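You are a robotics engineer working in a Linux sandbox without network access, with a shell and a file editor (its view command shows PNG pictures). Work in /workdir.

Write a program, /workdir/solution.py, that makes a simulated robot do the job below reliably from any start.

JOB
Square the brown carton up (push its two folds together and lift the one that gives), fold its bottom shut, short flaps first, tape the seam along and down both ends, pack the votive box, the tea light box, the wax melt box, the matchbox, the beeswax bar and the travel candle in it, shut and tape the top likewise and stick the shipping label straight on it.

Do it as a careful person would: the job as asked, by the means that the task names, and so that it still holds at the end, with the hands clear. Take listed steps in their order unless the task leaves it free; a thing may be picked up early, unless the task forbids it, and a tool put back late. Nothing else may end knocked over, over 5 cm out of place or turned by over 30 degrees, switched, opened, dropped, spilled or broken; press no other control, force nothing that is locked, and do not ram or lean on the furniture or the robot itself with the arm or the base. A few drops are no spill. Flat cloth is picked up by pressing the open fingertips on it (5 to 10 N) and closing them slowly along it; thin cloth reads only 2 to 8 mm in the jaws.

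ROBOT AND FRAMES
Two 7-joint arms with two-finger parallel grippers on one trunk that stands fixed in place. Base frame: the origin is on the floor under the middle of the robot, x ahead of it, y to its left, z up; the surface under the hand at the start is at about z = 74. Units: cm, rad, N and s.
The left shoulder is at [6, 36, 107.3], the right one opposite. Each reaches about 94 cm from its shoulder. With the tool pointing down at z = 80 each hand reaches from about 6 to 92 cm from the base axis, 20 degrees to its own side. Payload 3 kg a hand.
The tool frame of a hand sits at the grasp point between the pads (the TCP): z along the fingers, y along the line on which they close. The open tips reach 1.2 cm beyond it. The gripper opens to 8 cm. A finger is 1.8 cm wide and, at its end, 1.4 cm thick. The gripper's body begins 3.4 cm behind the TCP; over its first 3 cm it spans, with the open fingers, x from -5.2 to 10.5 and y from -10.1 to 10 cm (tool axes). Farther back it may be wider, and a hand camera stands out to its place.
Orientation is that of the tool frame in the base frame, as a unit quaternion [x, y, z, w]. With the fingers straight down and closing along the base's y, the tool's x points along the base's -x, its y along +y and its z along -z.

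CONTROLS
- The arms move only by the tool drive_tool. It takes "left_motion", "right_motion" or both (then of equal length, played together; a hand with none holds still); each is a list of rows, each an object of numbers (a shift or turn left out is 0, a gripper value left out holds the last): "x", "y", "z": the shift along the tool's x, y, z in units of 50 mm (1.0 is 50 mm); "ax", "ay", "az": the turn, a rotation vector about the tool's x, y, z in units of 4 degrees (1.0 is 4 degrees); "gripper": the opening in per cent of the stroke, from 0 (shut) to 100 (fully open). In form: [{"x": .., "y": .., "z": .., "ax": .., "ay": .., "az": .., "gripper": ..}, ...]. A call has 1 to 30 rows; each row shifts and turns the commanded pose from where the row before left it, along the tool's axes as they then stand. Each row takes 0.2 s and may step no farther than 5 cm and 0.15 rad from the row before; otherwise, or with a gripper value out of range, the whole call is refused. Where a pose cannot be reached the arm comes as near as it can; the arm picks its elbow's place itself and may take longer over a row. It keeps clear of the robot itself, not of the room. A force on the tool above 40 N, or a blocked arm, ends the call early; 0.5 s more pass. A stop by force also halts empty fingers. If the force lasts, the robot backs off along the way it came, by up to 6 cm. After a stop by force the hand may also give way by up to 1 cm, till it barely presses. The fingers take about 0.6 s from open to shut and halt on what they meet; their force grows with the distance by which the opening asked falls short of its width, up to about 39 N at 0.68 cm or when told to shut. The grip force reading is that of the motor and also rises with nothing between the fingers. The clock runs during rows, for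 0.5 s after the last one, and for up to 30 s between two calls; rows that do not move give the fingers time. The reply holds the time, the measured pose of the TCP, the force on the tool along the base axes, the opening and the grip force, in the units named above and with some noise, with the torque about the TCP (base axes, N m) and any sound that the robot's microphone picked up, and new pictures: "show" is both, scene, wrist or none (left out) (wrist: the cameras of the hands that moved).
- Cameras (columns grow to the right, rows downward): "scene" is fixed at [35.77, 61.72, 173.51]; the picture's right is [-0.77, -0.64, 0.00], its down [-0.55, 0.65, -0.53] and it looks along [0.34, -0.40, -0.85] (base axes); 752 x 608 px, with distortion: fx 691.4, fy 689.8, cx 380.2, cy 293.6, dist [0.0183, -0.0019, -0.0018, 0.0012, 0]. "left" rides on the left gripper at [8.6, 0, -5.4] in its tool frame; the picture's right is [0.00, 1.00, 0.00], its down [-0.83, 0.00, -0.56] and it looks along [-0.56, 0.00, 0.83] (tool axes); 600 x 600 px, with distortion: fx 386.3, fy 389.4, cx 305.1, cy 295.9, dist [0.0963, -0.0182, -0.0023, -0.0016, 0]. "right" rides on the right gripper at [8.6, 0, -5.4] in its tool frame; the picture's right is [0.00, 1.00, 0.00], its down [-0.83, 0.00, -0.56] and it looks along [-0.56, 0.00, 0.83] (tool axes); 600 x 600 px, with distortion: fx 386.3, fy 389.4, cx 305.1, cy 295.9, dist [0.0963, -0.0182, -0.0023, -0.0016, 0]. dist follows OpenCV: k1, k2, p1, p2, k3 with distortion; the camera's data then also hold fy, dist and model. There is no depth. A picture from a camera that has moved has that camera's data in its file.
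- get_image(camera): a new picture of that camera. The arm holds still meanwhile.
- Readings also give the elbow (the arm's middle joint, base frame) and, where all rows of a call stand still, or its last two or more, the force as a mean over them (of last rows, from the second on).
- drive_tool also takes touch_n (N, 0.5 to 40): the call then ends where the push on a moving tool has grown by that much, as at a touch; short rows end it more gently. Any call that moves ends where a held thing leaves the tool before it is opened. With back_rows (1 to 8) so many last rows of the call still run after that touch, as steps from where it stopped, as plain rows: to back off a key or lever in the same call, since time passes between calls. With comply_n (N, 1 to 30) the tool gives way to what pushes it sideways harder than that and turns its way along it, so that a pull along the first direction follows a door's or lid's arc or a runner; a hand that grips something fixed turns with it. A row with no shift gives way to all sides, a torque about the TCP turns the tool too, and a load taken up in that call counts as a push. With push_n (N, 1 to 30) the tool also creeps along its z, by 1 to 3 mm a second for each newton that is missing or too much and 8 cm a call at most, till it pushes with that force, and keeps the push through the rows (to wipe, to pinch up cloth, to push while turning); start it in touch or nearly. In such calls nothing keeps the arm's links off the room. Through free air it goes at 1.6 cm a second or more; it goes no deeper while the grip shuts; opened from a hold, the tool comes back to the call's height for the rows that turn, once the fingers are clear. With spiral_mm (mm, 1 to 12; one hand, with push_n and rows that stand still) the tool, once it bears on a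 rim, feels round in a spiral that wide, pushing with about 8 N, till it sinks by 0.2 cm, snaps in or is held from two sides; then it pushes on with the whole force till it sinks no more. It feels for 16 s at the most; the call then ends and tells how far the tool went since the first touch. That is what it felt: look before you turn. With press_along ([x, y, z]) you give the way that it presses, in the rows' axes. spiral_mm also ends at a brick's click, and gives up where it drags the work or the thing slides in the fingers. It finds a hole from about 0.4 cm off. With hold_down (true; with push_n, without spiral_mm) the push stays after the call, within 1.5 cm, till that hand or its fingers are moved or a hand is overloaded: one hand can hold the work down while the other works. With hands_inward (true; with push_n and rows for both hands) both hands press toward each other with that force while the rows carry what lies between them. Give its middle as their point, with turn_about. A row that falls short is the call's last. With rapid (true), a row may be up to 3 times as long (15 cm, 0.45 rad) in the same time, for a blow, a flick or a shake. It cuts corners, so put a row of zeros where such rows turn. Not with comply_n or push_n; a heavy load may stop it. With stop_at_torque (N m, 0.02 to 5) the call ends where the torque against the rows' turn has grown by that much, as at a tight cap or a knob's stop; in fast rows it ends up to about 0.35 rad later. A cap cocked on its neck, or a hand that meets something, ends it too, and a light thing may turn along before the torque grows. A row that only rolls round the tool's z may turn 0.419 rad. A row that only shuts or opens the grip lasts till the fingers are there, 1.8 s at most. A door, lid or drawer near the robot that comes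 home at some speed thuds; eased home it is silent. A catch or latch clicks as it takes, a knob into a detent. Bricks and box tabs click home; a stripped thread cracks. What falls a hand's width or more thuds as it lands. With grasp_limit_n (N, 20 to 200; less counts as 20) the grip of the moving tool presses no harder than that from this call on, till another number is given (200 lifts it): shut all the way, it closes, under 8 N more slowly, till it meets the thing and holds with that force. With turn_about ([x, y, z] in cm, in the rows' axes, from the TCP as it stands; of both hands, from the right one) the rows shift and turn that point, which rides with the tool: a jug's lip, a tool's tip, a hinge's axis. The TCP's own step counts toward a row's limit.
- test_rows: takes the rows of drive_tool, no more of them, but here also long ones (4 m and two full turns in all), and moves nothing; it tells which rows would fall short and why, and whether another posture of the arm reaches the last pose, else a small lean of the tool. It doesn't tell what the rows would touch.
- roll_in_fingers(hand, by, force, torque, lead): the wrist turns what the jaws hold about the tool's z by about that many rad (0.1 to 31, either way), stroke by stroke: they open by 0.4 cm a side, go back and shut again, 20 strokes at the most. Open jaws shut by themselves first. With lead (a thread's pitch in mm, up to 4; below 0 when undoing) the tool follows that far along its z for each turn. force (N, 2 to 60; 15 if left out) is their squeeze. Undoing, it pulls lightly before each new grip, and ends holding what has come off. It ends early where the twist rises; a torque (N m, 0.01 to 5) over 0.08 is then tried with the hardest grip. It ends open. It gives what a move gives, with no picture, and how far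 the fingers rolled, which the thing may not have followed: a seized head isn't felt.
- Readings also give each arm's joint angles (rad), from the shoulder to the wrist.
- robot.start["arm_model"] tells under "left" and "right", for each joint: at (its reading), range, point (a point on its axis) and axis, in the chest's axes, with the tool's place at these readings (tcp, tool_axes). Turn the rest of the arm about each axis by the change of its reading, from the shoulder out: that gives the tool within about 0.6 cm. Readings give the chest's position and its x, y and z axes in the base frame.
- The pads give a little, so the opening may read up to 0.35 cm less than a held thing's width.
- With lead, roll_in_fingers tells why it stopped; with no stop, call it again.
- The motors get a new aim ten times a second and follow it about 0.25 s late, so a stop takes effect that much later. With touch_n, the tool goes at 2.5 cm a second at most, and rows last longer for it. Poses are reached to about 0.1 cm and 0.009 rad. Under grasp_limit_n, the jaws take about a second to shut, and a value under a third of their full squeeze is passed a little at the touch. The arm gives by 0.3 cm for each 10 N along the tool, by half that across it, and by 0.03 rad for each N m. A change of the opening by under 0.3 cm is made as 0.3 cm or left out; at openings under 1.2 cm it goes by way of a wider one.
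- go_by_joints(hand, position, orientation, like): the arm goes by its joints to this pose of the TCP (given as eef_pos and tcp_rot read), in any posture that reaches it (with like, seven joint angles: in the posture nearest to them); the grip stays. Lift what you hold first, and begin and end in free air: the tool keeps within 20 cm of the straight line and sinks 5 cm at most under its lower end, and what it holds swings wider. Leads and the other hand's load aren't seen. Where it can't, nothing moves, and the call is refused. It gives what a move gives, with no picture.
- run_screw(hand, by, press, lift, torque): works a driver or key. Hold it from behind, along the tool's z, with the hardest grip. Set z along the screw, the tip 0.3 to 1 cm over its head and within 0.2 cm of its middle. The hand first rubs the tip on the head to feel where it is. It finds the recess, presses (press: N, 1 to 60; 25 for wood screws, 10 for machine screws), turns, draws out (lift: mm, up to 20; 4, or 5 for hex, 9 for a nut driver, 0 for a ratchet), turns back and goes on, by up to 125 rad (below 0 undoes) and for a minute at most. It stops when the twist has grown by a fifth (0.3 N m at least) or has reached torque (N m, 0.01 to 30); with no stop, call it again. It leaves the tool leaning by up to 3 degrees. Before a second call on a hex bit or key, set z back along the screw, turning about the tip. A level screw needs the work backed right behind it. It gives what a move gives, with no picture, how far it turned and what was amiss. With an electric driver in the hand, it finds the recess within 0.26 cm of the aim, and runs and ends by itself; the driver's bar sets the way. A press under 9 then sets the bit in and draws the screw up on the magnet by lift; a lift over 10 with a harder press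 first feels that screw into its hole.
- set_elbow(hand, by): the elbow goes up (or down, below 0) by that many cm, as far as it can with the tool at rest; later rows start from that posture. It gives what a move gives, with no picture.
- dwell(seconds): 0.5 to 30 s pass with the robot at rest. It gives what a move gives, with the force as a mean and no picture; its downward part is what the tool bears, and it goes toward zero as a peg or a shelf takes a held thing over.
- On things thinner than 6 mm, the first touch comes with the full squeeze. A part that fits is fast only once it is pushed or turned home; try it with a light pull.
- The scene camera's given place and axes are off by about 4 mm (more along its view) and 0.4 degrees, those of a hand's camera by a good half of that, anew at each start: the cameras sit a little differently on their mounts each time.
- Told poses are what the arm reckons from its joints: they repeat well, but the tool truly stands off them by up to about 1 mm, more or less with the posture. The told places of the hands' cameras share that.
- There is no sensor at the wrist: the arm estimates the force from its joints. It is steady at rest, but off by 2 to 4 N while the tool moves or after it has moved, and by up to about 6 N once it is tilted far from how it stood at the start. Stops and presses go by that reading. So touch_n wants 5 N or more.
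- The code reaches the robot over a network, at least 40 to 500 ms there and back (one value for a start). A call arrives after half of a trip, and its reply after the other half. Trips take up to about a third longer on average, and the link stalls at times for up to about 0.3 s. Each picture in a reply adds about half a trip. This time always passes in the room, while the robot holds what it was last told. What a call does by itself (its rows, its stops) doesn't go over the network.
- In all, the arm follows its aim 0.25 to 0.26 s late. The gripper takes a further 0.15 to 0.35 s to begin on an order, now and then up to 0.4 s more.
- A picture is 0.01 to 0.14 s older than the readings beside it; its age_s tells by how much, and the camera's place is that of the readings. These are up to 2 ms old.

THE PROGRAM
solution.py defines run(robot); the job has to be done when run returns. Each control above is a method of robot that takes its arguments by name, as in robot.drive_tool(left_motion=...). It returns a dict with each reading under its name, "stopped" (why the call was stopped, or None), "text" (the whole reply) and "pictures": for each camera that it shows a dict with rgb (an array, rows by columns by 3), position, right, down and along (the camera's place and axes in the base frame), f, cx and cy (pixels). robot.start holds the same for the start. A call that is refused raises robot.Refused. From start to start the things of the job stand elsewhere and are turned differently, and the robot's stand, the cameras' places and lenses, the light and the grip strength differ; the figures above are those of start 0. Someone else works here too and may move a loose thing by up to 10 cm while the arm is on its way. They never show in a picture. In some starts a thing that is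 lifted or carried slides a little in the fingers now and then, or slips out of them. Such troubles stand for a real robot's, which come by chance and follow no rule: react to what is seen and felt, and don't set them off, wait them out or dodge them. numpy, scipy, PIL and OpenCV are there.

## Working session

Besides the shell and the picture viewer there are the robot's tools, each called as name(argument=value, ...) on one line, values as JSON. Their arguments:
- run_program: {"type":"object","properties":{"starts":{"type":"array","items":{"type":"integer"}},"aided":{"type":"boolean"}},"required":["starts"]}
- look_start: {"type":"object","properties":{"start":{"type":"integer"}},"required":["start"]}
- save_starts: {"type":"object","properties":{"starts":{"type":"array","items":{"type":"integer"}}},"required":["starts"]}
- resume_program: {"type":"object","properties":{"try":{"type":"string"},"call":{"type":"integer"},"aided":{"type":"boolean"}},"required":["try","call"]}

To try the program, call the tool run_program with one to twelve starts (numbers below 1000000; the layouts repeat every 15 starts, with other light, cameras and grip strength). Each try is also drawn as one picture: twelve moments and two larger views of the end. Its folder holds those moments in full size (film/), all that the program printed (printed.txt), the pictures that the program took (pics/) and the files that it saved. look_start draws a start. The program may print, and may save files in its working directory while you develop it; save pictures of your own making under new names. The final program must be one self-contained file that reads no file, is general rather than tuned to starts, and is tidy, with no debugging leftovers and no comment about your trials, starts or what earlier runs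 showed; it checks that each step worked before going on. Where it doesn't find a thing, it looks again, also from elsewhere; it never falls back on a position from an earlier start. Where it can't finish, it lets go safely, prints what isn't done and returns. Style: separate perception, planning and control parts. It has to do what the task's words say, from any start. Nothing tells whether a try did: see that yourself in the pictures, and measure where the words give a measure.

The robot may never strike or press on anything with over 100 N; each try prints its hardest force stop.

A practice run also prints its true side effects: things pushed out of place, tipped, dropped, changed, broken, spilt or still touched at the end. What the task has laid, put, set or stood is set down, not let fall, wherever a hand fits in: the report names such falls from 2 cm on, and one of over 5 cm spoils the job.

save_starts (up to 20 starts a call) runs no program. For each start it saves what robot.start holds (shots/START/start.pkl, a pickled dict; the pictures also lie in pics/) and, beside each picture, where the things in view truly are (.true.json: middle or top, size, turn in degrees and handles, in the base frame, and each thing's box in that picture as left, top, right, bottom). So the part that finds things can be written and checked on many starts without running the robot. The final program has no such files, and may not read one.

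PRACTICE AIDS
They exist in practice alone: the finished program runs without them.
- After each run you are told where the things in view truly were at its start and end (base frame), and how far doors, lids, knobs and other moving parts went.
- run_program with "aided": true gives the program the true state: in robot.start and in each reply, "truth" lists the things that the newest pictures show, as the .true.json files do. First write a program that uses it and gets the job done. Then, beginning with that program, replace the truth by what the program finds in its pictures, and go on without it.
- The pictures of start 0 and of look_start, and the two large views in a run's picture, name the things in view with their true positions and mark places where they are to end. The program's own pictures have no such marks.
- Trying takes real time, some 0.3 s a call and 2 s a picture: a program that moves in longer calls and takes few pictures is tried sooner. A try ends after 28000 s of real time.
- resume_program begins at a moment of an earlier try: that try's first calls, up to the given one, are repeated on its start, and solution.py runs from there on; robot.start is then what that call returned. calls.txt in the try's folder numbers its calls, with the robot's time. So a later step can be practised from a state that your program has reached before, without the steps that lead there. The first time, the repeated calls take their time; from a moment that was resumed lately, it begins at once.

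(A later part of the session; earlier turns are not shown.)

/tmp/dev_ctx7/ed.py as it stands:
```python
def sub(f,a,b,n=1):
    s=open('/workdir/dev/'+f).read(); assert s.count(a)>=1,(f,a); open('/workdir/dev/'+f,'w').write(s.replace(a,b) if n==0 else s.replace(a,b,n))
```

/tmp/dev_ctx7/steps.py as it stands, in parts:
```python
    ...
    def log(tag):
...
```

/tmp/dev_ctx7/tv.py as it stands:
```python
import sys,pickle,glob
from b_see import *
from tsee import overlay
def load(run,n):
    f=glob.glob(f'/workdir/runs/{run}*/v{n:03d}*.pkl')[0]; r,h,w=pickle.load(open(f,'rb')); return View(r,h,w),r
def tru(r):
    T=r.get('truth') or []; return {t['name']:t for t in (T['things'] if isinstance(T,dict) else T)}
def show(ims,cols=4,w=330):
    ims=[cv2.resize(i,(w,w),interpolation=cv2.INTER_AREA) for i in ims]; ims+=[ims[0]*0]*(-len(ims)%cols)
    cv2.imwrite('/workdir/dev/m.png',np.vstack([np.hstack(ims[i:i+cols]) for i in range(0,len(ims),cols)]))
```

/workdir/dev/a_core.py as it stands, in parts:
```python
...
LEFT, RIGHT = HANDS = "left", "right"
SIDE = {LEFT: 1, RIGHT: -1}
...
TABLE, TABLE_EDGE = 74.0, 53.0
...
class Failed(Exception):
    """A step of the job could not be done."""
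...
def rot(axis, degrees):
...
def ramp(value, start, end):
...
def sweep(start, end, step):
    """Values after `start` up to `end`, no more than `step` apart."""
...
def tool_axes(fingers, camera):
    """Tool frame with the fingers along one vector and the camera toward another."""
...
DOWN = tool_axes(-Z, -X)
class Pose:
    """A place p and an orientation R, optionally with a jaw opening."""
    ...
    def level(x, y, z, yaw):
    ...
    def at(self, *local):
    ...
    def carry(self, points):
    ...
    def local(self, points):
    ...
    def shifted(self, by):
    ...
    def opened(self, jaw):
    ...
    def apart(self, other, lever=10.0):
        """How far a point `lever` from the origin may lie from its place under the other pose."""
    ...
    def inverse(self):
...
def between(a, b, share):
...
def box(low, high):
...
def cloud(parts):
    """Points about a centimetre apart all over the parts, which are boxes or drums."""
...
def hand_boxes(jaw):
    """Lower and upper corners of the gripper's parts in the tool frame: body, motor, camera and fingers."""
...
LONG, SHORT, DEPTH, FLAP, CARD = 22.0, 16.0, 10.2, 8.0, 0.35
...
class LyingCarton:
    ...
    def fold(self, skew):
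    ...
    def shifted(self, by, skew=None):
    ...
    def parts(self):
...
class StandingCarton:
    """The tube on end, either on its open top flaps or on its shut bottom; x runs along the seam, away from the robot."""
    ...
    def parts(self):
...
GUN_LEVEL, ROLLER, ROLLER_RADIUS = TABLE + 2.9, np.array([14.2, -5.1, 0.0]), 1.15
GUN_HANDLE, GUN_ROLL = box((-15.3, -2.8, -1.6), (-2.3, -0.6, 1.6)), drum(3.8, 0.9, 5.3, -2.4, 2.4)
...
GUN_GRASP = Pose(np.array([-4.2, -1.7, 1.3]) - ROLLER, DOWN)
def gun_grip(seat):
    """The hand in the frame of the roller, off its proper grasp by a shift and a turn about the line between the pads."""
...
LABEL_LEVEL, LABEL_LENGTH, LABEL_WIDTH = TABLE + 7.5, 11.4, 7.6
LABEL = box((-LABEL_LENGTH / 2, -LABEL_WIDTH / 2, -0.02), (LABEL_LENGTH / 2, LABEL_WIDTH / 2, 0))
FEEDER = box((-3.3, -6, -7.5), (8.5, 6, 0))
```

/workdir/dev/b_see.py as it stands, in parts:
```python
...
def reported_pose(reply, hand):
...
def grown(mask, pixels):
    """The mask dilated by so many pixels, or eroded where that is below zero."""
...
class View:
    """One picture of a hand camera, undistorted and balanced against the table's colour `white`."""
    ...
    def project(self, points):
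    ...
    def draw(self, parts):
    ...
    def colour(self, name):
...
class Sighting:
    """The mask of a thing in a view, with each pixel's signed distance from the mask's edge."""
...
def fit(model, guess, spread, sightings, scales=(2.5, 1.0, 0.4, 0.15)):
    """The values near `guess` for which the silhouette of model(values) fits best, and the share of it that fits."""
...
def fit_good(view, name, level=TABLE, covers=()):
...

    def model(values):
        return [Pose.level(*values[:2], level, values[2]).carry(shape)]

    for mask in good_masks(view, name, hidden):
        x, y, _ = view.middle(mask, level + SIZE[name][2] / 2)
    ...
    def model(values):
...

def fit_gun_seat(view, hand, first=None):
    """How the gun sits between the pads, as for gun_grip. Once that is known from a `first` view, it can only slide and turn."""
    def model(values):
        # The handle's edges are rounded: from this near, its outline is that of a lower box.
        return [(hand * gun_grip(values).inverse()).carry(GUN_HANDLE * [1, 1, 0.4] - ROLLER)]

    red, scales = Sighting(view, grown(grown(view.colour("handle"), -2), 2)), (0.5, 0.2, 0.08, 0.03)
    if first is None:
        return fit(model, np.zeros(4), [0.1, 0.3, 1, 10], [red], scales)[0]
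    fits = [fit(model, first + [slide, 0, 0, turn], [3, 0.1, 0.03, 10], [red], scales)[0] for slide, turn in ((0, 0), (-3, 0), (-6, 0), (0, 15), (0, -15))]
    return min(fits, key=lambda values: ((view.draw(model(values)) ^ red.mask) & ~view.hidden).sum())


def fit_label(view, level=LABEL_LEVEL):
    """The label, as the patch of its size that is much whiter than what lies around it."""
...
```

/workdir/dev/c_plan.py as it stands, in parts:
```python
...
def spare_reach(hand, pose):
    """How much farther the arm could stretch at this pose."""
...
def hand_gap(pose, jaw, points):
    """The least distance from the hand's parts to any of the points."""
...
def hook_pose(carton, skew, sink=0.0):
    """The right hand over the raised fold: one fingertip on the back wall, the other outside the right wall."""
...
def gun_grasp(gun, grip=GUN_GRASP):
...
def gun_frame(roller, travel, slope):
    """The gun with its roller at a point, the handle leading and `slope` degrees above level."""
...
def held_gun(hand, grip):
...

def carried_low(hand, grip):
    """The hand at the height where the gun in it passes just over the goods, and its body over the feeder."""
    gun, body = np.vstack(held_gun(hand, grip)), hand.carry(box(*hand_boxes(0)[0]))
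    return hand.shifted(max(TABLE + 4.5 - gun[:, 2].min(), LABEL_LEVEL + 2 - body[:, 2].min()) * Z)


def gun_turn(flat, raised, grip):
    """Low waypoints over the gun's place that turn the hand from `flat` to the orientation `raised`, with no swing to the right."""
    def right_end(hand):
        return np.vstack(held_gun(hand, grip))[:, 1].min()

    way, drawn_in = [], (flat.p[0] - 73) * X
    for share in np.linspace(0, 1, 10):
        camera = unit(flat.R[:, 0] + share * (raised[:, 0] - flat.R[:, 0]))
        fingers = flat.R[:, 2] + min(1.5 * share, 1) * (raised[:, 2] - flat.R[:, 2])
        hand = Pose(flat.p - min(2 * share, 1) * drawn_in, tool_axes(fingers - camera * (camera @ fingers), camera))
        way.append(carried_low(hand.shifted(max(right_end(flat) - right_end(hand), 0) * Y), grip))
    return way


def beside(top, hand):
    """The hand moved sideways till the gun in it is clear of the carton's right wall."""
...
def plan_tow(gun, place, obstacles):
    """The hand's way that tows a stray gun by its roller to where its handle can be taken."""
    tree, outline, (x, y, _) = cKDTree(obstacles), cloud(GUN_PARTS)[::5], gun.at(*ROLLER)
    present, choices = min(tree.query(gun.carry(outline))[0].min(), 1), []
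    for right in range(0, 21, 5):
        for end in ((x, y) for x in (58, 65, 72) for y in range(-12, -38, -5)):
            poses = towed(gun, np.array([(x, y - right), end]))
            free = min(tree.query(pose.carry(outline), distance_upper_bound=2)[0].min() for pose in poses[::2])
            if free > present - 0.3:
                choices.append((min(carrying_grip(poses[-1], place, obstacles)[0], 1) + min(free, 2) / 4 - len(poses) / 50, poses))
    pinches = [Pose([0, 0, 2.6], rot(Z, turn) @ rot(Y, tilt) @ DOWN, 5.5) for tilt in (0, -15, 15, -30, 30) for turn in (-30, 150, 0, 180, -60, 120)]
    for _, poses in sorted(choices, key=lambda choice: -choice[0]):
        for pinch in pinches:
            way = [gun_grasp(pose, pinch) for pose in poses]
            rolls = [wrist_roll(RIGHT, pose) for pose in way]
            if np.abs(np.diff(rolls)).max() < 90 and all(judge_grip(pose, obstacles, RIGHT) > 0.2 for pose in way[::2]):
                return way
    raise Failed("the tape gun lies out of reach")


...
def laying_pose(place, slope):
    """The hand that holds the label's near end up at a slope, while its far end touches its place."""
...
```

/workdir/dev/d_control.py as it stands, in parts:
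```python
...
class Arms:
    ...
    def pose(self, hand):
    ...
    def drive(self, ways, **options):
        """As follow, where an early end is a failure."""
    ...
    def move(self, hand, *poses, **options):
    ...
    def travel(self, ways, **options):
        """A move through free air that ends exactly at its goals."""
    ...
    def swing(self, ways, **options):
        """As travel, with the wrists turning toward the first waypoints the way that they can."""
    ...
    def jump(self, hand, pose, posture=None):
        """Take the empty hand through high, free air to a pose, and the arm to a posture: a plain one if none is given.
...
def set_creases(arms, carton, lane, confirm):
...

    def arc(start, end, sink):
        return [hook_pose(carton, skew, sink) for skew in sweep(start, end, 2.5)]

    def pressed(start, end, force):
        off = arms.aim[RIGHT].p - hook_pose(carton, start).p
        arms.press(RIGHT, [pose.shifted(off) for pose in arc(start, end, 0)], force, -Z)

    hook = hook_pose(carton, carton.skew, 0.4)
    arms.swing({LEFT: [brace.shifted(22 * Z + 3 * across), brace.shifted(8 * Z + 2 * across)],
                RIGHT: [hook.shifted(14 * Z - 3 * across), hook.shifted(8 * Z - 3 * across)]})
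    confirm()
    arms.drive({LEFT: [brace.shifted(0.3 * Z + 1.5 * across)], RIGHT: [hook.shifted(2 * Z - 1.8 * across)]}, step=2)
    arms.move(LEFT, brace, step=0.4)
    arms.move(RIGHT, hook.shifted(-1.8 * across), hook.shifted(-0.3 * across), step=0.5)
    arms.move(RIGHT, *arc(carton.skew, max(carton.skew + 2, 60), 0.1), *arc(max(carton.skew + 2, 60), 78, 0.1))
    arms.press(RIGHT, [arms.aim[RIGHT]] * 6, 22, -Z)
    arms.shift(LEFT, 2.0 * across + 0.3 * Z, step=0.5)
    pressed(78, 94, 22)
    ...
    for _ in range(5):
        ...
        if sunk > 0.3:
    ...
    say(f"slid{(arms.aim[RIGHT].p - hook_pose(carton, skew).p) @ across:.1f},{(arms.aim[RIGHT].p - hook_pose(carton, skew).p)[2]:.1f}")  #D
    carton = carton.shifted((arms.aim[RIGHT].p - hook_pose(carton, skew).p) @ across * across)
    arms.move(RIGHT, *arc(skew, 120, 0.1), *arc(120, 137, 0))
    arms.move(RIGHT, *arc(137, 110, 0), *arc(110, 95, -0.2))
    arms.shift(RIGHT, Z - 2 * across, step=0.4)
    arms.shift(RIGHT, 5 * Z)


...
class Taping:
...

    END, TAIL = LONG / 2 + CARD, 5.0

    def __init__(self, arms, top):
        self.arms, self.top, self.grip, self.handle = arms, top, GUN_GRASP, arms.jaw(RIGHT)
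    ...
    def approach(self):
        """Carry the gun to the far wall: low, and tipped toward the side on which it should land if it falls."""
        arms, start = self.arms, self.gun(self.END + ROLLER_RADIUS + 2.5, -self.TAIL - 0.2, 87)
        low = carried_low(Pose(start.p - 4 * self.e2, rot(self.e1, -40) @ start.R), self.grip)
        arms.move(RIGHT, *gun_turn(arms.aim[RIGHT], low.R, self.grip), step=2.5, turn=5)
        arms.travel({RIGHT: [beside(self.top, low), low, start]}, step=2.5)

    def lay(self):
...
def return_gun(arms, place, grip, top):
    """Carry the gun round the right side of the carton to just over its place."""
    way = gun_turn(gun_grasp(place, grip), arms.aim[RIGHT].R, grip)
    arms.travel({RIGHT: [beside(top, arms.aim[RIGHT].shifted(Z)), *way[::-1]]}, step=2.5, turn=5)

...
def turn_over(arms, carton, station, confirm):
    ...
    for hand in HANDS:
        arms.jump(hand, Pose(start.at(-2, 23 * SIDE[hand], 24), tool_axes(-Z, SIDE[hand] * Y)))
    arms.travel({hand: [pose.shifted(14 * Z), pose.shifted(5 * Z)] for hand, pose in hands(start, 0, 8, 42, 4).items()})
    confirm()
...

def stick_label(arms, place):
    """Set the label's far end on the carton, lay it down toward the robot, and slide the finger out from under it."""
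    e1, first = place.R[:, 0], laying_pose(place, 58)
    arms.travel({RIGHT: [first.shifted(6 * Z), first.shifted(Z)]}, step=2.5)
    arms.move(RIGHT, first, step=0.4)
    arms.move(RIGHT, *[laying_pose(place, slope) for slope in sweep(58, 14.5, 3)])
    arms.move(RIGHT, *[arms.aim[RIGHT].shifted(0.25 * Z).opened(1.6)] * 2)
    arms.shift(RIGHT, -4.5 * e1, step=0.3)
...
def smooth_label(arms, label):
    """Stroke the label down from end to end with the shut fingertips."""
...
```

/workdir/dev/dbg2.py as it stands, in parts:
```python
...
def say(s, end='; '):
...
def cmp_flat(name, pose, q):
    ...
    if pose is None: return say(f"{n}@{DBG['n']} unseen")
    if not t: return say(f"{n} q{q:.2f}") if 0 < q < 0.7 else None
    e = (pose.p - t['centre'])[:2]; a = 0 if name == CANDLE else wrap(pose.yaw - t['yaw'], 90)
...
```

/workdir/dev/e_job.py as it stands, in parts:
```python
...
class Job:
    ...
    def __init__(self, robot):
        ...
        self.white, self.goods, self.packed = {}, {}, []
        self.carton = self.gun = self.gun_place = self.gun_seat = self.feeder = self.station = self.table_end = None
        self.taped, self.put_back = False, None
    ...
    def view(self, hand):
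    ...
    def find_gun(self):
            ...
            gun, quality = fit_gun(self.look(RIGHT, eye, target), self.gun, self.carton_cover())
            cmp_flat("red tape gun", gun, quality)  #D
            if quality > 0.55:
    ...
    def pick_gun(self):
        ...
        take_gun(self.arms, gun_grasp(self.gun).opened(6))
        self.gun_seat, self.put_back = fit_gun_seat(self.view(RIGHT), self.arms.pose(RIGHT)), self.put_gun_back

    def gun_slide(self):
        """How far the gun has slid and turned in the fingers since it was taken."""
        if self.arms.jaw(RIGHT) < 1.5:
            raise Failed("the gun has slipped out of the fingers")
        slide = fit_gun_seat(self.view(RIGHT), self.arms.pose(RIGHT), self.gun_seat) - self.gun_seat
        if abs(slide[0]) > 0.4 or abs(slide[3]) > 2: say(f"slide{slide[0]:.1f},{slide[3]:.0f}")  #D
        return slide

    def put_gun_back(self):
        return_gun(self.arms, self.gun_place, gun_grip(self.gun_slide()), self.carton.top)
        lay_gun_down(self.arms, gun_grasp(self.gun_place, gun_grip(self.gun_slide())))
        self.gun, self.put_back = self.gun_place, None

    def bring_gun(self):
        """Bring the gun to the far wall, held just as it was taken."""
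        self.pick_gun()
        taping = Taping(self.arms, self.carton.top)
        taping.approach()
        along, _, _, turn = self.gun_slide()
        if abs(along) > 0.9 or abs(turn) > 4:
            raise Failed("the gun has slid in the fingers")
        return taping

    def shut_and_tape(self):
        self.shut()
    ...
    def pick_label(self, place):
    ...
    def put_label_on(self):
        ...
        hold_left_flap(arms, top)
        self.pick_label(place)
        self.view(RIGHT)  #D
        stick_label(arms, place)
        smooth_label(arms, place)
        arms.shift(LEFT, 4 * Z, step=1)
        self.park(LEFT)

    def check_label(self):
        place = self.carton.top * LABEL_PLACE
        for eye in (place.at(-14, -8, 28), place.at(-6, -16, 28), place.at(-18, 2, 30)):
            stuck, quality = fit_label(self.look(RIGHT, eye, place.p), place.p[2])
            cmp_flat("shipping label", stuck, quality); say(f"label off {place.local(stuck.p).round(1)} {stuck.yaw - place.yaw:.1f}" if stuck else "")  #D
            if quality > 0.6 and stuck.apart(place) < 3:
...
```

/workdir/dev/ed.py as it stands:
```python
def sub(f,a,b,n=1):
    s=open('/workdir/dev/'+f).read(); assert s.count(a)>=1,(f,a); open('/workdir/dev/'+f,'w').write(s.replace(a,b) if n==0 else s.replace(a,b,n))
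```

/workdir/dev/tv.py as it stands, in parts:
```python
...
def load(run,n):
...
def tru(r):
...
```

View /workdir/dev/m.png

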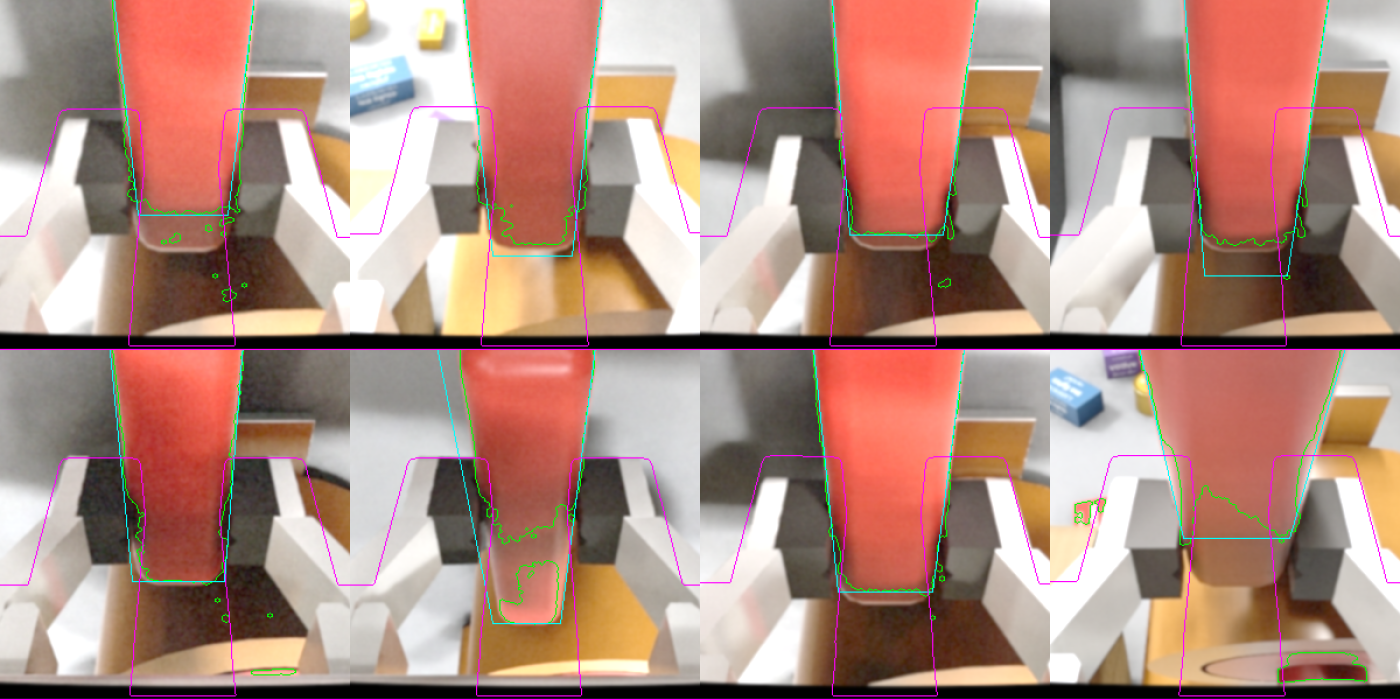

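```bash
cd /workdir/dev; cat > t.py <<'E'
from ed import sub
sub('b_see.py','''def fit_gun_seat(view, hand, first=None):
    """How the gun sits between the pads, as for gun_grip. Once that is known from a `first` view, it can only slide and turn."""
''','''def held_handle(view, hand):
    """The mask of the handle in the fingers. Its end is too glossy to show its colour, and is taken at the first sharp edge."""
    mask = grown(grown(view.colour("handle"), -2), 2)
    (left, top), (right, _) = view.project(hand.carry(np.array([[0, -1, 0], [0, 1, 0]])))[0].astype(int)
    margin = (right - left) // 4
    colours = np.log(view.rgb[top:-15, left + margin:right - margin].mean(axis=1) + 0.02)
    steps = np.abs(colours[4:] - colours[:-4]).max(axis=1)
    first = np.argmax(steps > min(0.2, steps.max() / 2))
    end = top + 2 + first + np.argmax(steps[first:first + 8])
    mask[top:end, left:right], mask[end:] = True, False
    return mask


def fit_gun_seat(view, hand, first=None):
    """How the gun sits between the pads, as for gun_grip, and the quality of that fit.

    Once the seat is known from a `first` view, the gun can only slide and turn.
    """
''')
sub('b_see.py','''    red, scales = Sighting(view, grown(grown(view.colour("handle"), -2), 2)), (0.5, 0.2, 0.08, 0.03)
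    if first is None:
        return fit(model, np.zeros(4), [0.1, 0.3, 1, 10], [red], scales)[0]
    fits = [fit(model, first + [slide, 0, 0, turn], [3, 0.1, 0.03, 10], [red], scales)[0] for slide, turn in ((0, 0), (-3, 0), (-6, 0), (0, 15), (0, -15))]
    return min(fits, key=lambda values: ((view.draw(model(values)) ^ red.mask) & ~view.hidden).sum())
''','''    def quality(values):
        drawn, seen = view.draw(model(values)), ~view.hidden
        return (drawn & red.mask & seen).sum() / (((drawn | red.mask) & seen).sum() + 1)

    red = Sighting(view, held_handle(view, hand))
    if first is None:
        guesses, spread = [np.zeros(4)], [0.3, 0.3, 1, 10]
    else:
        guesses, spread = [first + [slide, 0, 0, turn] for slide, turn in ((0, 0), (-3, 0), (-6, 0), (0, 15), (0, -15))], [3, 0.1, 0.03, 10]
    fits = [fit(model, guess, spread, [red], (0.5, 0.2, 0.08, 0.03))[0] for guess in guesses]
    best = max(fits, key=lambda values: quality(values) - abs(values[0] - guesses[0][0]) / 200)
    return best, quality(best)
''')
E
./rp t.py; cat > t.py <<'E'
from tv import *
for run in sorted(glob.glob('/workdir/runs/078_start*')+glob.glob('/workdir/runs/068_start*')+glob.glob('/workdir/runs/071_start*')):
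    first=None; o=''
    for f in sorted(glob.glob(f'{run}/v*r.pkl')):
        r,h,w=pickle.load(open(f,'rb')); t=tru(r).get('red tape gun'); p=reported_pose(r,'right')
        if not 1.7<r['right_gripper_width']<2.7: first=None; continue
        v=View(r,h,w); s,q=fit_gun_seat(v,p,first)
        c=p.local(t['centre']) if t else None
        if first is None: first=s; c0=c; o+=f" [{s[0]:.1f},{s[3]:.0f}]"; continue
        o+=f" {(s-first)[0]:.1f},{(s-first)[3]:.0f}"+(f" q{q:.2f}" if q<0.9 else '')+(f"(t{(c-c0)[0]:.1f},{(c-c0)[2]:.1f})" if c is not None and c0 is not None and np.abs(c-c0).max()>.15 else '')
    print(run[-11:],o)
E
./rp t.py
```

```text
068_start18  [-0.2,-2] -2.2,1 -2.2,1 -0.3,-15(t0.4,1.2) [-0.1,-2] -2.3,1(t-0.1,0.0) -2.2,2(t-0.4,-0.1) -0.8,2(t-0.3,-0.0)
068_start20  [-0.3,3] 0.0,0 0.1,0 1.1,-0 [-0.2,3] 0.0,0 0.0,0 1.0,-0 [-0.3,3] -0.1,-0 -0.0,-0 1.2,0 [-0.2,-1] -2.2,0 -2.2,-0 -2.3,-1
068_start21  [-0.4,3] 0.2,1 0.3,1 -0.3,3(t-0.5,-0.1) [-0.3,4] 0.1,1 0.2,1 -4.9,-13 q0.81 [-0.4,4] 0.0,0 0.1,1 1.3,-1
071_start23  [-0.2,-3] -2.2,0 -2.2,0 -0.2,0 [-0.3,-4]
071_start24  [-0.2,-1] -0.7,0 -0.6,1 -0.1,-0 [-0.2,-1] -2.1,-0 -0.8,0 -0.5,-1
071_start25  [-0.3,2] 0.0,-0 -0.2,0 1.1,-1 [-0.3,2] -0.0,-0 0.0,-0(t-0.2,0.1) -0.1,-1 [-0.2,-2] -2.1,-0 -1.4,1(t-0.2,-0.1) -0.3,-0
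071_start26  [-0.2,-2] -2.2,0 -2.1,0 -0.1,-0 [-0.2,3] -0.1,-0(t0.0,-0.0) 0.1,1(t-0.1,-0.0) 1.0,-0
078_start20  [-0.2,3] 0.1,0 0.3,2 0.9,-1 [-0.3,3] 0.0,-0 0.1,1 1.0,-1
078_start22  [-0.3,-1] -2.1,0 -1.0,1 -0.5,-1 [-0.3,-2] -2.1,-0 -1.2,1(t-0.3,-0.1) -0.5,-1
078_start27  [-0.3,-1] -0.6,1 -0.8,0 -0.2,-0 [-0.2,-1] -0.4,1 -0.5,1(t-0.2,0.0) -0.3,0
078_start28  [-0.3,4] -0.1,-1 0.0,0(t-0.1,0.0) 1.0,-1
078_start29  [-0.3,-1] -2.2,-14(t0.3,1.0) -2.2,-14(t0.3,1.0) -4.5,-22 q0.40(t0.8,1.7)
```

```bash
cd /workdir/dev; cat > t2.py <<'E'
from tv import *
for run in sorted(glob.glob('/workdir/runs/078_start*')+glob.glob('/workdir/runs/068_start*')+glob.glob('/workdir/runs/071_start*')):
    o=''; last=0
    for f in sorted(glob.glob(f'{run}/v*r.pkl')):
        r,h,w=pickle.load(open(f,'rb')); p=reported_pose(r,'right')
        if not 1.7<r['right_gripper_width']<2.7: o+=' |'*last; last=0; continue
        v=View(r,h,w); m=held_handle(v,p); o+=f" {np.nonzero(m.any(axis=1))[0].max()}"; last=1
    print(run[-11:],o, v.project(p.carry(np.array([[0,0,0],[-1.9,0,-.3],[-1.9,0,.66]])))[0][:,1].round())
E
./rp t2.py
```

```text
068_start18  469 500 500 467 | 470 500 508 487 | [ 527. 1233. 1101.]
068_start20  515 512 512 488 | 512 509 509 488 | 515 512 512 487 | 484 509 510 513 | [ 632. 1263. 1186.]
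068_start21  501 498 498 512 | 501 498 498 534 | 505 502 503 471 | [3503. 4198. 4041.]
071_start23  478 511 511 481 | 477 | [6442. 7081. 6857.]
071_start24  501 513 513 503 | 497 510 511 501 | [5021. 5702. 5525.]
071_start25  522 519 520 495 | 523 520 520 523 | 493 514 516 497 | [4213. 4899. 4732.]
071_start26  488 514 514 489 | 516 513 515 492 | [5203. 5881. 5708.]
078_start20  513 510 510 489 | 516 513 515 490 | [6439. 7100. 6882.]
078_start22  497 517 518 503 | 497 517 518 502 | [7198. 7865. 7646.]
078_start27  508 521 522 509 | 502 512 513 507 | [10549. 10853. 10679.]
078_start28  510 506 507 485 | [1169. 1794. 1704.]
078_start29  501 501 501 490 | [5565. 5806. 5504.]
```

```bash
cd /workdir/dev; cat > t2.py <<'E'
from tv import *
cols=[]
for run in sorted(glob.glob('/workdir/runs/078_start*')+glob.glob('/workdir/runs/068_start*')+glob.glob('/workdir/runs/071_start*')):
    o=''; last=0
    for f in sorted(glob.glob(f'{run}/v*r.pkl')):
        r,h,w=pickle.load(open(f,'rb')); p=reported_pose(r,'right')
        if not 1.7<r['right_gripper_width']<2.7: o+=' |'*last; last=0; continue
        v=View(r,h,w); last=1
        (left, top), (right, _) = v.project(p.carry(np.array([[0, -1, 0], [0, 1, 0]])))[0].astype(int); margin=(right-left)//4
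        s=v.rgb[top:560, left + margin:right - margin].mean(axis=1); c=np.log(s+0.02); st=np.abs(c[4:]-c[:-4]).max(axis=1)
        o+=f" {top+2+st.argmax()}"
        im=v.rgb[440:590,left+margin:left+margin+14]; cols.append((np.clip(im/np.percentile(im,90),0,1)**0.6*255).astype(np.uint8)[...,::-1])
    print(run[-11:],o); cols.append(cols[-1][:,:4]*0+255)
im=np.hstack(cols); cv2.imwrite('m.png',cv2.resize(im,None,fx=1.2,fy=3))
E
./rp t2.py
```

```text
068_start18  504 501 501 526 | 504 501 509 512 |
068_start20  516 513 513 516 | 513 510 510 513 | 516 513 513 515 | 513 510 511 514 |
068_start21  502 499 499 513 | 502 499 499 535 | 506 503 504 507 |
071_start23  516 512 512 516 | 515 |
071_start24  517 514 514 518 | 514 511 512 516 |
071_start25  523 520 521 524 | 524 521 521 524 | 518 515 517 520 |
071_start26  517 515 515 518 | 517 514 516 520 |
078_start20  514 511 511 514 | 517 514 516 519 |
078_start22  521 518 519 521 | 521 518 519 521 |
078_start27  525 522 523 527 | 516 513 514 518 |
078_start28  511 507 508 510 |
078_start29  518 551 551 524 |
```

```bash
cd /workdir/dev; cat > t2.py <<'E'
from ed import sub
sub('b_see.py','''    colours = np.log(view.rgb[top:-15, left + margin:right - margin].mean(axis=1) + 0.02)
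    steps = np.abs(colours[4:] - colours[:-4]).max(axis=1)
    first = np.argmax(steps > min(0.2, steps.max() / 2))
''','''    colours = np.log(view.rgb[top:-40, left + margin:right - margin].mean(axis=1) + 0.02)
    steps = np.abs(colours[4:] - colours[:-4]).max(axis=1)
    first = np.argmax(steps > 0.55 * steps.max())
''')
sub('b_see.py','[np.zeros(4)], [0.3, 0.3, 1, 10]','[np.zeros(4)], [3, 0.3, 1, 10]')
sub('b_see.py','''    mask[top:end, left:right], mask[end:] = True, False
''','''    mask[top:end, left:right], mask[end:] = True, False
''')
E
./rp t2.py; ./rp t.py
```

```text
068_start18  [-1.1,1] 0.3,0 0.3,1 -1.5,-16(t0.4,1.2) [-1.1,1] 0.1,1(t-0.1,0.0) 0.1,3(t-0.4,-0.1) -1.2,2(t-0.3,-0.0)
068_start20  [-0.8,1] -0.0,-0 -0.0,-0 -0.2,-1 [-0.7,2] 0.1,0 0.1,0 -0.1,-0 [-0.8,1] -0.0,-0 -0.1,-0 -0.0,-0 [-0.8,1] 0.1,0 0.2,2 -0.3,-1
068_start21  [-1.0,2] 0.2,1 0.4,1 -0.3,3(t-0.5,-0.1) [-0.9,2] 0.1,1 0.2,1 -4.5,-9 q0.85 [-1.0,2] 0.0,0 0.1,1 -0.3,-1
071_start23  [-0.8,1] -0.0,0 -0.0,0 -0.1,-0 [-0.8,1]
071_start24  [-0.7,0] 0.1,0 0.2,1 -0.1,-0 [-0.7,0] -0.3,-1 0.0,0 -0.3,-1
071_start25  [-0.7,0] -0.0,-0 -0.2,-0 -0.3,-1 [-0.7,0] 0.0,-0 -0.1,-1(t-0.2,0.1) -0.1,-0 [-0.6,0] 0.0,-0 0.0,1(t-0.2,-0.1) -0.2,-0
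071_start26  [-0.8,1] 0.1,0 0.3,1 -0.2,-0 [-0.9,1] -0.1,-0(t0.0,-0.0) 0.1,1(t-0.1,-0.0) -0.3,-1
078_start20  [-0.8,1] 0.1,0 0.3,2 -0.2,-1 [-0.9,1] 0.2,0 0.1,1 -0.4,-1
078_start22  [-0.7,1] 0.0,-0 0.2,1 -0.3,-1 [-0.7,1] -0.0,-0 0.0,1(t-0.3,-0.1) -0.2,-1
078_start27  [-0.6,-0] 0.1,0 0.0,0 -0.3,-0 [-0.6,-1] 0.1,0 0.2,1(t-0.2,0.0) -0.1,1
078_start28  [-0.7,2] -0.1,-1 0.0,0(t-0.1,0.0) -0.2,-1
078_start29  [-0.6,-0] -1.8,-15(t0.3,1.0) -1.8,-15(t0.3,1.0) -3.8,-25 q0.43(t0.8,1.7)
```

```bash
cd /workdir/dev; cat > t2.py <<'E'
from ed import sub
sub('b_see.py','''    def model(values):
        # The handle's edges are rounded: from this near, its outline is that of a lower box.
        return [(hand * gun_grip(values).inverse()).carry(GUN_HANDLE * [1, 1, 0.4] - ROLLER)]
''','''    middle = GUN_HANDLE.mean(axis=0)
    rounded = np.vstack([middle + (GUN_HANDLE - middle) * scale for scale in ([1, 1, 0.4], [1, 0.7, 0.95])])

    def model(values):
        return [(hand * gun_grip(values).inverse()).carry(rounded - ROLLER)]
''')
E
./rp t2.py; ./rp t.py
```

```text
068_start18  [-0.3,-2] 0.3,1 0.3,1 -0.2,-15(t0.4,1.2) [-0.3,-2] 0.1,1(t-0.1,0.0) 0.0,3(t-0.4,-0.1) -0.4,2(t-0.3,-0.0)
068_start20  [-0.4,-3] -0.0,0 0.1,0 -0.2,-0 [-0.3,-2] 0.1,0 -0.1,0 -0.1,0 [-0.3,-2] -0.0,0 0.0,0 0.1,0 [-0.3,-3] 0.2,0 0.1,1 -0.4,-0
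068_start21  [-0.2,-1] 0.1,1 0.4,2 -0.4,3(t-0.5,-0.1) [-0.2,-2] 0.2,1 0.3,1 -5.9,-10 q0.88 [-0.2,-1] -0.0,0 0.1,1 -0.3,-1
071_start23  [-0.4,-3] -0.1,0 -0.0,0 -0.1,0 [-0.4,-4]
071_start24  [-0.5,-4] 0.2,1 0.2,0 0.1,0 [-0.4,-4] -0.0,-0 -0.0,-1 -0.1,-0
071_start25  [-0.5,-4] -0.2,-0 -0.3,-1 -0.3,-1 [-0.6,-4] -0.0,0 0.0,0(t-0.2,0.1) 0.0,-0 [-0.5,-4] 0.0,0 -0.0,0(t-0.2,-0.1) -0.2,-0
071_start26  [-0.5,-3] 0.2,1 0.2,1 -0.1,0 [-0.4,-3] 0.0,0(t0.0,-0.0) -0.0,-0(t-0.1,-0.0) -0.4,-0
078_start20  [-0.3,-3] 0.1,0 -0.0,1 -0.3,-1 [-0.4,-2] 0.1,0 -0.0,0 -0.4,-1
078_start22  [-0.4,-3] 0.0,-0 0.1,0 -0.2,-1 [-0.4,-4] -0.1,-0 -0.2,0(t-0.3,-0.1) -0.1,-1
078_start27  [-0.5,-5] -0.1,1 0.0,0 -0.2,-0 [-0.6,-5] 0.3,1 0.1,1(t-0.2,0.0) -0.0,1
078_start28  [-0.3,-2] -0.0,-1 -0.1,-1(t-0.1,0.0) -0.1,-1
078_start29  [-0.5,-5] -0.1,-13(t0.3,1.0) -0.1,-13(t0.3,1.0) -4.4,-22 q0.35(t0.8,1.7)
```

```bash
cd /workdir/dev; cat > t2.py <<'E'
from ed import sub
sub('c_plan.py','''def carried_low(hand, grip):
    """The hand at the height where the gun in it passes just over the goods, and its body over the feeder."""
    gun, body = np.vstack(held_gun(hand, grip)), hand.carry(box(*hand_boxes(0)[0]))
    return hand.shifted(max(TABLE + 4.5 - gun[:, 2].min(), LABEL_LEVEL + 2 - body[:, 2].min()) * Z)


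def gun_turn(flat, raised, grip):
    """Low waypoints over the gun's place that turn the hand from `flat` to the orientation `raised`, with no swing to the right."""
''','''def carried_low(hand, grip, clearance):
    """The hand at the height where the gun in it clears the table by that much, and its body the feeder."""
    gun, body = np.vstack(held_gun(hand, grip)), hand.carry(box(*hand_boxes(0)[0]))
    return hand.shifted(max(TABLE + clearance - gun[:, 2].min(), LABEL_LEVEL + min(clearance, 2) - body[:, 2].min()) * Z)


def gun_turn(flat, raised, grip, clearance):
    """Low waypoints over the gun's place that turn the hand from `flat` to the orientation `raised`, with no swing to the right."""
''')
sub('c_plan.py','''right_end(hand), 0) * Y), grip))''','''right_end(hand), 0) * Y), grip, clearance))''')
sub('a_core.py','FEEDER = box((-3.3, -6, -7.5), (8.5, 6, 0))','FEEDER = box((-3.3, -6, -7.5), (8.5, 6, -0.7))')
sub('c_plan.py','''            if free > present - 0.3:
''','''            if free > present - 0.3 and poses[-1].apart(gun) > 4:
''')
sub('d_control.py','''        """Carry the gun to the far wall: low, and tipped toward the side on which it should land if it falls."""
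        arms, start = self.arms, self.gun(self.END + ROLLER_RADIUS + 2.5, -self.TAIL - 0.2, 87)
        low = carried_low(Pose(start.p - 4 * self.e2, rot(self.e1, -40) @ start.R), self.grip)
        arms.move(RIGHT, *gun_turn(arms.aim[RIGHT], low.R, self.grip), step=2.5, turn=5)
        arms.travel({RIGHT: [beside(self.top, low), low, start]}, step=2.5)
''','''        """Raise the gun about its heavy head, which would sag in the fingers if lifted level, and carry it low to the far wall."""
        arms, start = self.arms, self.gun(*self.START)
        low = carried_low(Pose(start.p - 4 * self.e2, rot(self.e1, -40) @ start.R), self.grip, 1.0)
        arms.move(RIGHT, *gun_turn(arms.aim[RIGHT], low.R, self.grip, 0.3), step=2.5, turn=5)
        arms.travel({RIGHT: [beside(self.top, low), low, start]}, step=2.5)

    def allow_for(self, grip):
        """Go on with the gun as it now sits in the fingers."""
        self.grip = grip
        self.arms.travel({RIGHT: [self.gun(*self.START)]}, step=1.5)
''')
sub('d_control.py','''    END, TAIL = LONG / 2 + CARD, 5.0
''','''    END, TAIL = LONG / 2 + CARD, 5.0
    START = END + ROLLER_RADIUS + 2.5, -TAIL - 0.2, 87
''')
sub('d_control.py','''arms.aim[RIGHT].R, grip)
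    arms.travel''','''arms.aim[RIGHT].R, grip, 4.5)
    arms.travel''')
sub('e_job.py','''        self.gun_seat, self.put_back = fit_gun_seat(self.view(RIGHT), self.arms.pose(RIGHT)), self.put_gun_back
''','''        self.gun_seat = fit_gun_seat(self.view(RIGHT), self.arms.pose(RIGHT))[0]
        self.gun_slid, self.put_back = np.zeros(4), self.put_gun_back
''')
sub('e_job.py','''        slide = fit_gun_seat(self.view(RIGHT), self.arms.pose(RIGHT), self.gun_seat) - self.gun_seat
        if abs(slide[0]) > 0.4 or abs(slide[3]) > 2: say(f"slide{slide[0]:.1f},{slide[3]:.0f}")  #D
        return slide
''','''        seat, quality = fit_gun_seat(self.view(RIGHT), self.arms.pose(RIGHT), self.gun_seat)
        self.gun_slid = seat - self.gun_seat if quality > 0.7 else np.r_[self.gun_slid[:3], -25]
        if abs(self.gun_slid[0]) > 0.5 or abs(self.gun_slid[3]) > 2: say(f"slide{self.gun_slid[0]:.1f},{self.gun_slid[3]:.0f}q{quality:.1f}")  #D
        return self.gun_slid
''')
sub('e_job.py','''"""How far the gun has slid and turned in the fingers since it was taken."""''','''"""How far the gun has slid and turned in the fingers since it was taken. Turned far, its handle covers the lens."""''')
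sub('e_job.py','''gun_grip(self.gun_slide())))
        self.gun, self.put_back''','''gun_grip(self.gun_slide() * [1, 1, 1, 0])))
        self.gun, self.put_back''')
sub('e_job.py','''        """Bring the gun to the far wall, held just as it was taken."""
''','''        """Bring the gun to the far wall, held about as it was taken."""
''')
sub('e_job.py','''        along, _, _, turn = self.gun_slide()
        if abs(along) > 0.9 or abs(turn) > 4:
            raise Failed("the gun has slid in the fingers")
''','''        along, _, _, turn = self.gun_slide()
        if abs(along) > 1.5 or abs(turn) > 10:
            raise Failed("the gun has slid in the fingers")
        if abs(along) > 0.5 or abs(turn) > 2.5:
            taping.allow_for(gun_grip(self.gun_slid))
''')
sub('e_job.py','''self.gun_seat = self.feeder''','''self.gun_seat = self.gun_slid = self.feeder''')
# creases
sub('d_control.py','''    hook = hook_pose(carton, carton.skew, 0.4)
    arms.swing({LEFT: [brace.shifted(22 * Z + 3 * across), brace.shifted(8 * Z + 2 * across)],
                RIGHT: [hook.shifted(14 * Z - 3 * across), hook.shifted(8 * Z - 3 * across)]})
    confirm()
    arms.drive({LEFT: [brace.shifted(0.3 * Z + 1.5 * across)], RIGHT: [hook.shifted(2 * Z - 1.8 * across)]}, step=2)
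    arms.move(LEFT, brace, step=0.4)
    arms.move(RIGHT, hook.shifted(-1.8 * across), hook.shifted(-0.3 * across), step=0.5)
    arms.move(RIGHT, *arc(carton.skew, max(carton.skew + 2, 60), 0.1), *arc(max(carton.skew + 2, 60), 78, 0.1))
''','''    # The walls give at a touch, so the one fingertip first presses them down a little: then the other is sure to be under the fold.
    first = carton.skew - 9
    hook = hook_pose(carton, first, 0.4)
    arms.swing({LEFT: [brace.shifted(22 * Z + 3 * across), brace.shifted(8 * Z + 2 * across)],
                RIGHT: [hook.shifted(16 * Z - 1.5 * across), hook.shifted(10 * Z - 1.5 * across)]})
    confirm()
    arms.drive({LEFT: [brace.shifted(0.3 * Z + 1.5 * across)], RIGHT: [hook.shifted(4 * Z - 1.2 * across)]}, step=2)
    arms.move(LEFT, brace, step=0.4)
    arms.move(RIGHT, hook.shifted(-1.2 * across), hook.shifted(-0.3 * across), step=0.5)
    arms.move(RIGHT, *arc(first, 50, 0.3) * (first < 48), *arc(max(first, 50), 78, 0.1))
''')
sub('d_control.py','''    arms.move(RIGHT, *arc(first, 50, 0.3) * (first < 48), *arc(max(first, 50), 78, 0.1))
''','''    arms.move(RIGHT, *[hook_pose(carton, skew, 0.4 - 0.3 * ramp(skew, first, first + 15)) for skew in sweep(first, 78, 2.5)])
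''')
sub('d_control.py','''    carton = carton.shifted((arms.aim[RIGHT].p - hook_pose(carton, skew).p) @ across * across)
    arms.move(RIGHT, *arc(skew, 120, 0.1), *arc(120, 137, 0))
    arms.move(RIGHT, *arc(137, 110, 0), *arc(110, 95, -0.2))
''','''    off = arms.aim[RIGHT].p - hook_pose(carton, skew).p
    carton, high = carton.shifted(off @ across * across), max(off[2] - 0.2, 0)
    arms.move(RIGHT, *arc(skew, 120, 0.1 - high), *arc(120, 137, -high))
    arms.move(RIGHT, *arc(137, 110, -high), *arc(110, 95, -0.2 - high))
''')
# turn over
sub('d_control.py','''        arms.jump(hand, Pose(start.at(-2, 23 * SIDE[hand], 24), tool_axes(-Z, SIDE[hand] * Y)))
''','''        arms.jump(hand, Pose(start.at(-2, 23 * SIDE[hand], 24), DOWN if hand == LEFT else tool_axes(-Z, -Y)))
''')
# label
sub('d_control.py','''def stick_label(arms, place):
    """Set the label's far end on the carton, lay it down toward the robot, and slide the finger out from under it."""
    e1, first = place.R[:, 0], laying_pose(place, 58)
    arms.travel({RIGHT: [first.shifted(6 * Z), first.shifted(Z)]}, step=2.5)
    arms.move(RIGHT, first, step=0.4)
    arms.move(RIGHT, *[laying_pose(place, slope) for slope in sweep(58, 14.5, 3)])
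''','''def stick_label(arms, place, lowest):
    """Set the label's far end on the carton, lay it down toward the robot, and slide the finger out from under it."""
    e1, first = place.R[:, 0], laying_pose(place, 58)
    arms.travel({RIGHT: [first.shifted(6 * Z).opened(0), first.shifted(Z)]}, step=2.5)
    arms.move(RIGHT, first, step=0.4)
    arms.move(RIGHT, *[laying_pose(place, slope) for slope in (*sweep(58, 30, 3), *sweep(30, lowest, 1.5), 14.5)])
''')
sub('e_job.py','''        self.pick_label(place)
        self.view(RIGHT)  #D
        stick_label(arms, place)
        smooth_label(arms, place)
''','''        self.pick_label(place)
        self.view(RIGHT)  #D
        for lowest, shift in ((14, 0), (12, 0.6), (11.5, -0.3)):
            stick_label(arms, place.shifted(shift * top.R[:, 1]), lowest)
            stuck, quality = fit_label(self.view(RIGHT), place.p[2])
            if quality > 0.5 and stuck.apart(place) < 6:
                break
            print("Trying again: the label has stayed on the finger")
        else:
            raise Failed("the label does not come off the finger")
        smooth_label(arms, between(place, stuck, 0.5))
''')
E
./rp t2.py; cat > t.py <<'E'
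from c_plan import *
np.set_printoptions(suppress=True)
for gy in (-19,-29):
  for up in (False,True):
    top=StandingCarton(up,63,8,0,90,90,90,90,90).top; gun=Pose.level(74,gy,GUN_LEVEL,5); flat=gun_grasp(gun)
    start=gun_frame(top.at(11.35+1.15+2.5,0,-5.2),-X,87)*GUN_GRASP
    low=carried_low(Pose(start.p-4*Y,rot(X,-40)@start.R),GUN_GRASP,1.0)
    way=[flat]+gun_turn(flat,low.R,GUN_GRASP,0.3)+[beside(top,low),low,start]; o=''
    for a,b in zip(way,way[1:]):
        hs=[between(a,b,s) for s in (.25,.5,.75,1)]
        o+=f" {min(np.vstack(held_gun(h,GUN_GRASP))[:,2].min() for h in hs)-74:.1f}/{np.degrees(np.arcsin(b.R[2,0])):.0f}/{min(spare_reach(RIGHT,h) for h in hs):.0f}/{min(hand_gap(h,2.2,cloud(StandingCarton(up,63,8,0,90,90,90,90,90).parts())) for h in hs):.0f}"
    print(gy,up,o, low.p.round(1))
E
./rp t.py
```

```text
-19 False  0.1/0/14/99 0.3/5/12/11 0.3/12/10/9 0.3/20/9/8 0.3/29/9/9 0.3/37/9/10 0.3/43/11/9 0.2/47/12/9 0.3/49/12/9 0.3/50/12/9 0.5/50/4/7 1.0/50/2/2 2.9/87/2/3 [80.4  2.7 92.9]
-19 True  0.1/0/14/99 0.3/5/12/11 0.3/12/10/10 0.3/20/9/11 0.3/29/9/12 0.3/37/9/12 0.3/43/11/12 0.2/47/12/12 0.3/49/12/12 0.3/50/12/12 0.5/50/4/11 1.0/50/2/8 0.9/87/2/9 [80.4  2.7 92.9]
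-29 False  0.1/0/15/99 0.3/5/13/99 0.3/12/11/99 0.3/20/9/99 0.3/29/9/99 0.3/37/10/99 0.3/43/11/99 0.2/47/13/99 0.3/49/13/99 0.3/50/13/99 0.5/50/4/7 1.0/50/2/2 2.9/87/2/3 [80.4  2.7 92.9]
-29 True  0.1/0/15/99 0.3/5/13/99 0.3/12/11/99 0.3/20/9/99 0.3/29/9/99 0.3/37/10/99 0.3/43/11/99 0.2/47/13/99 0.3/49/13/99 0.3/50/13/99 0.5/50/4/11 1.0/50/2/8 0.9/87/2/9 [80.4  2.7 92.9]
```

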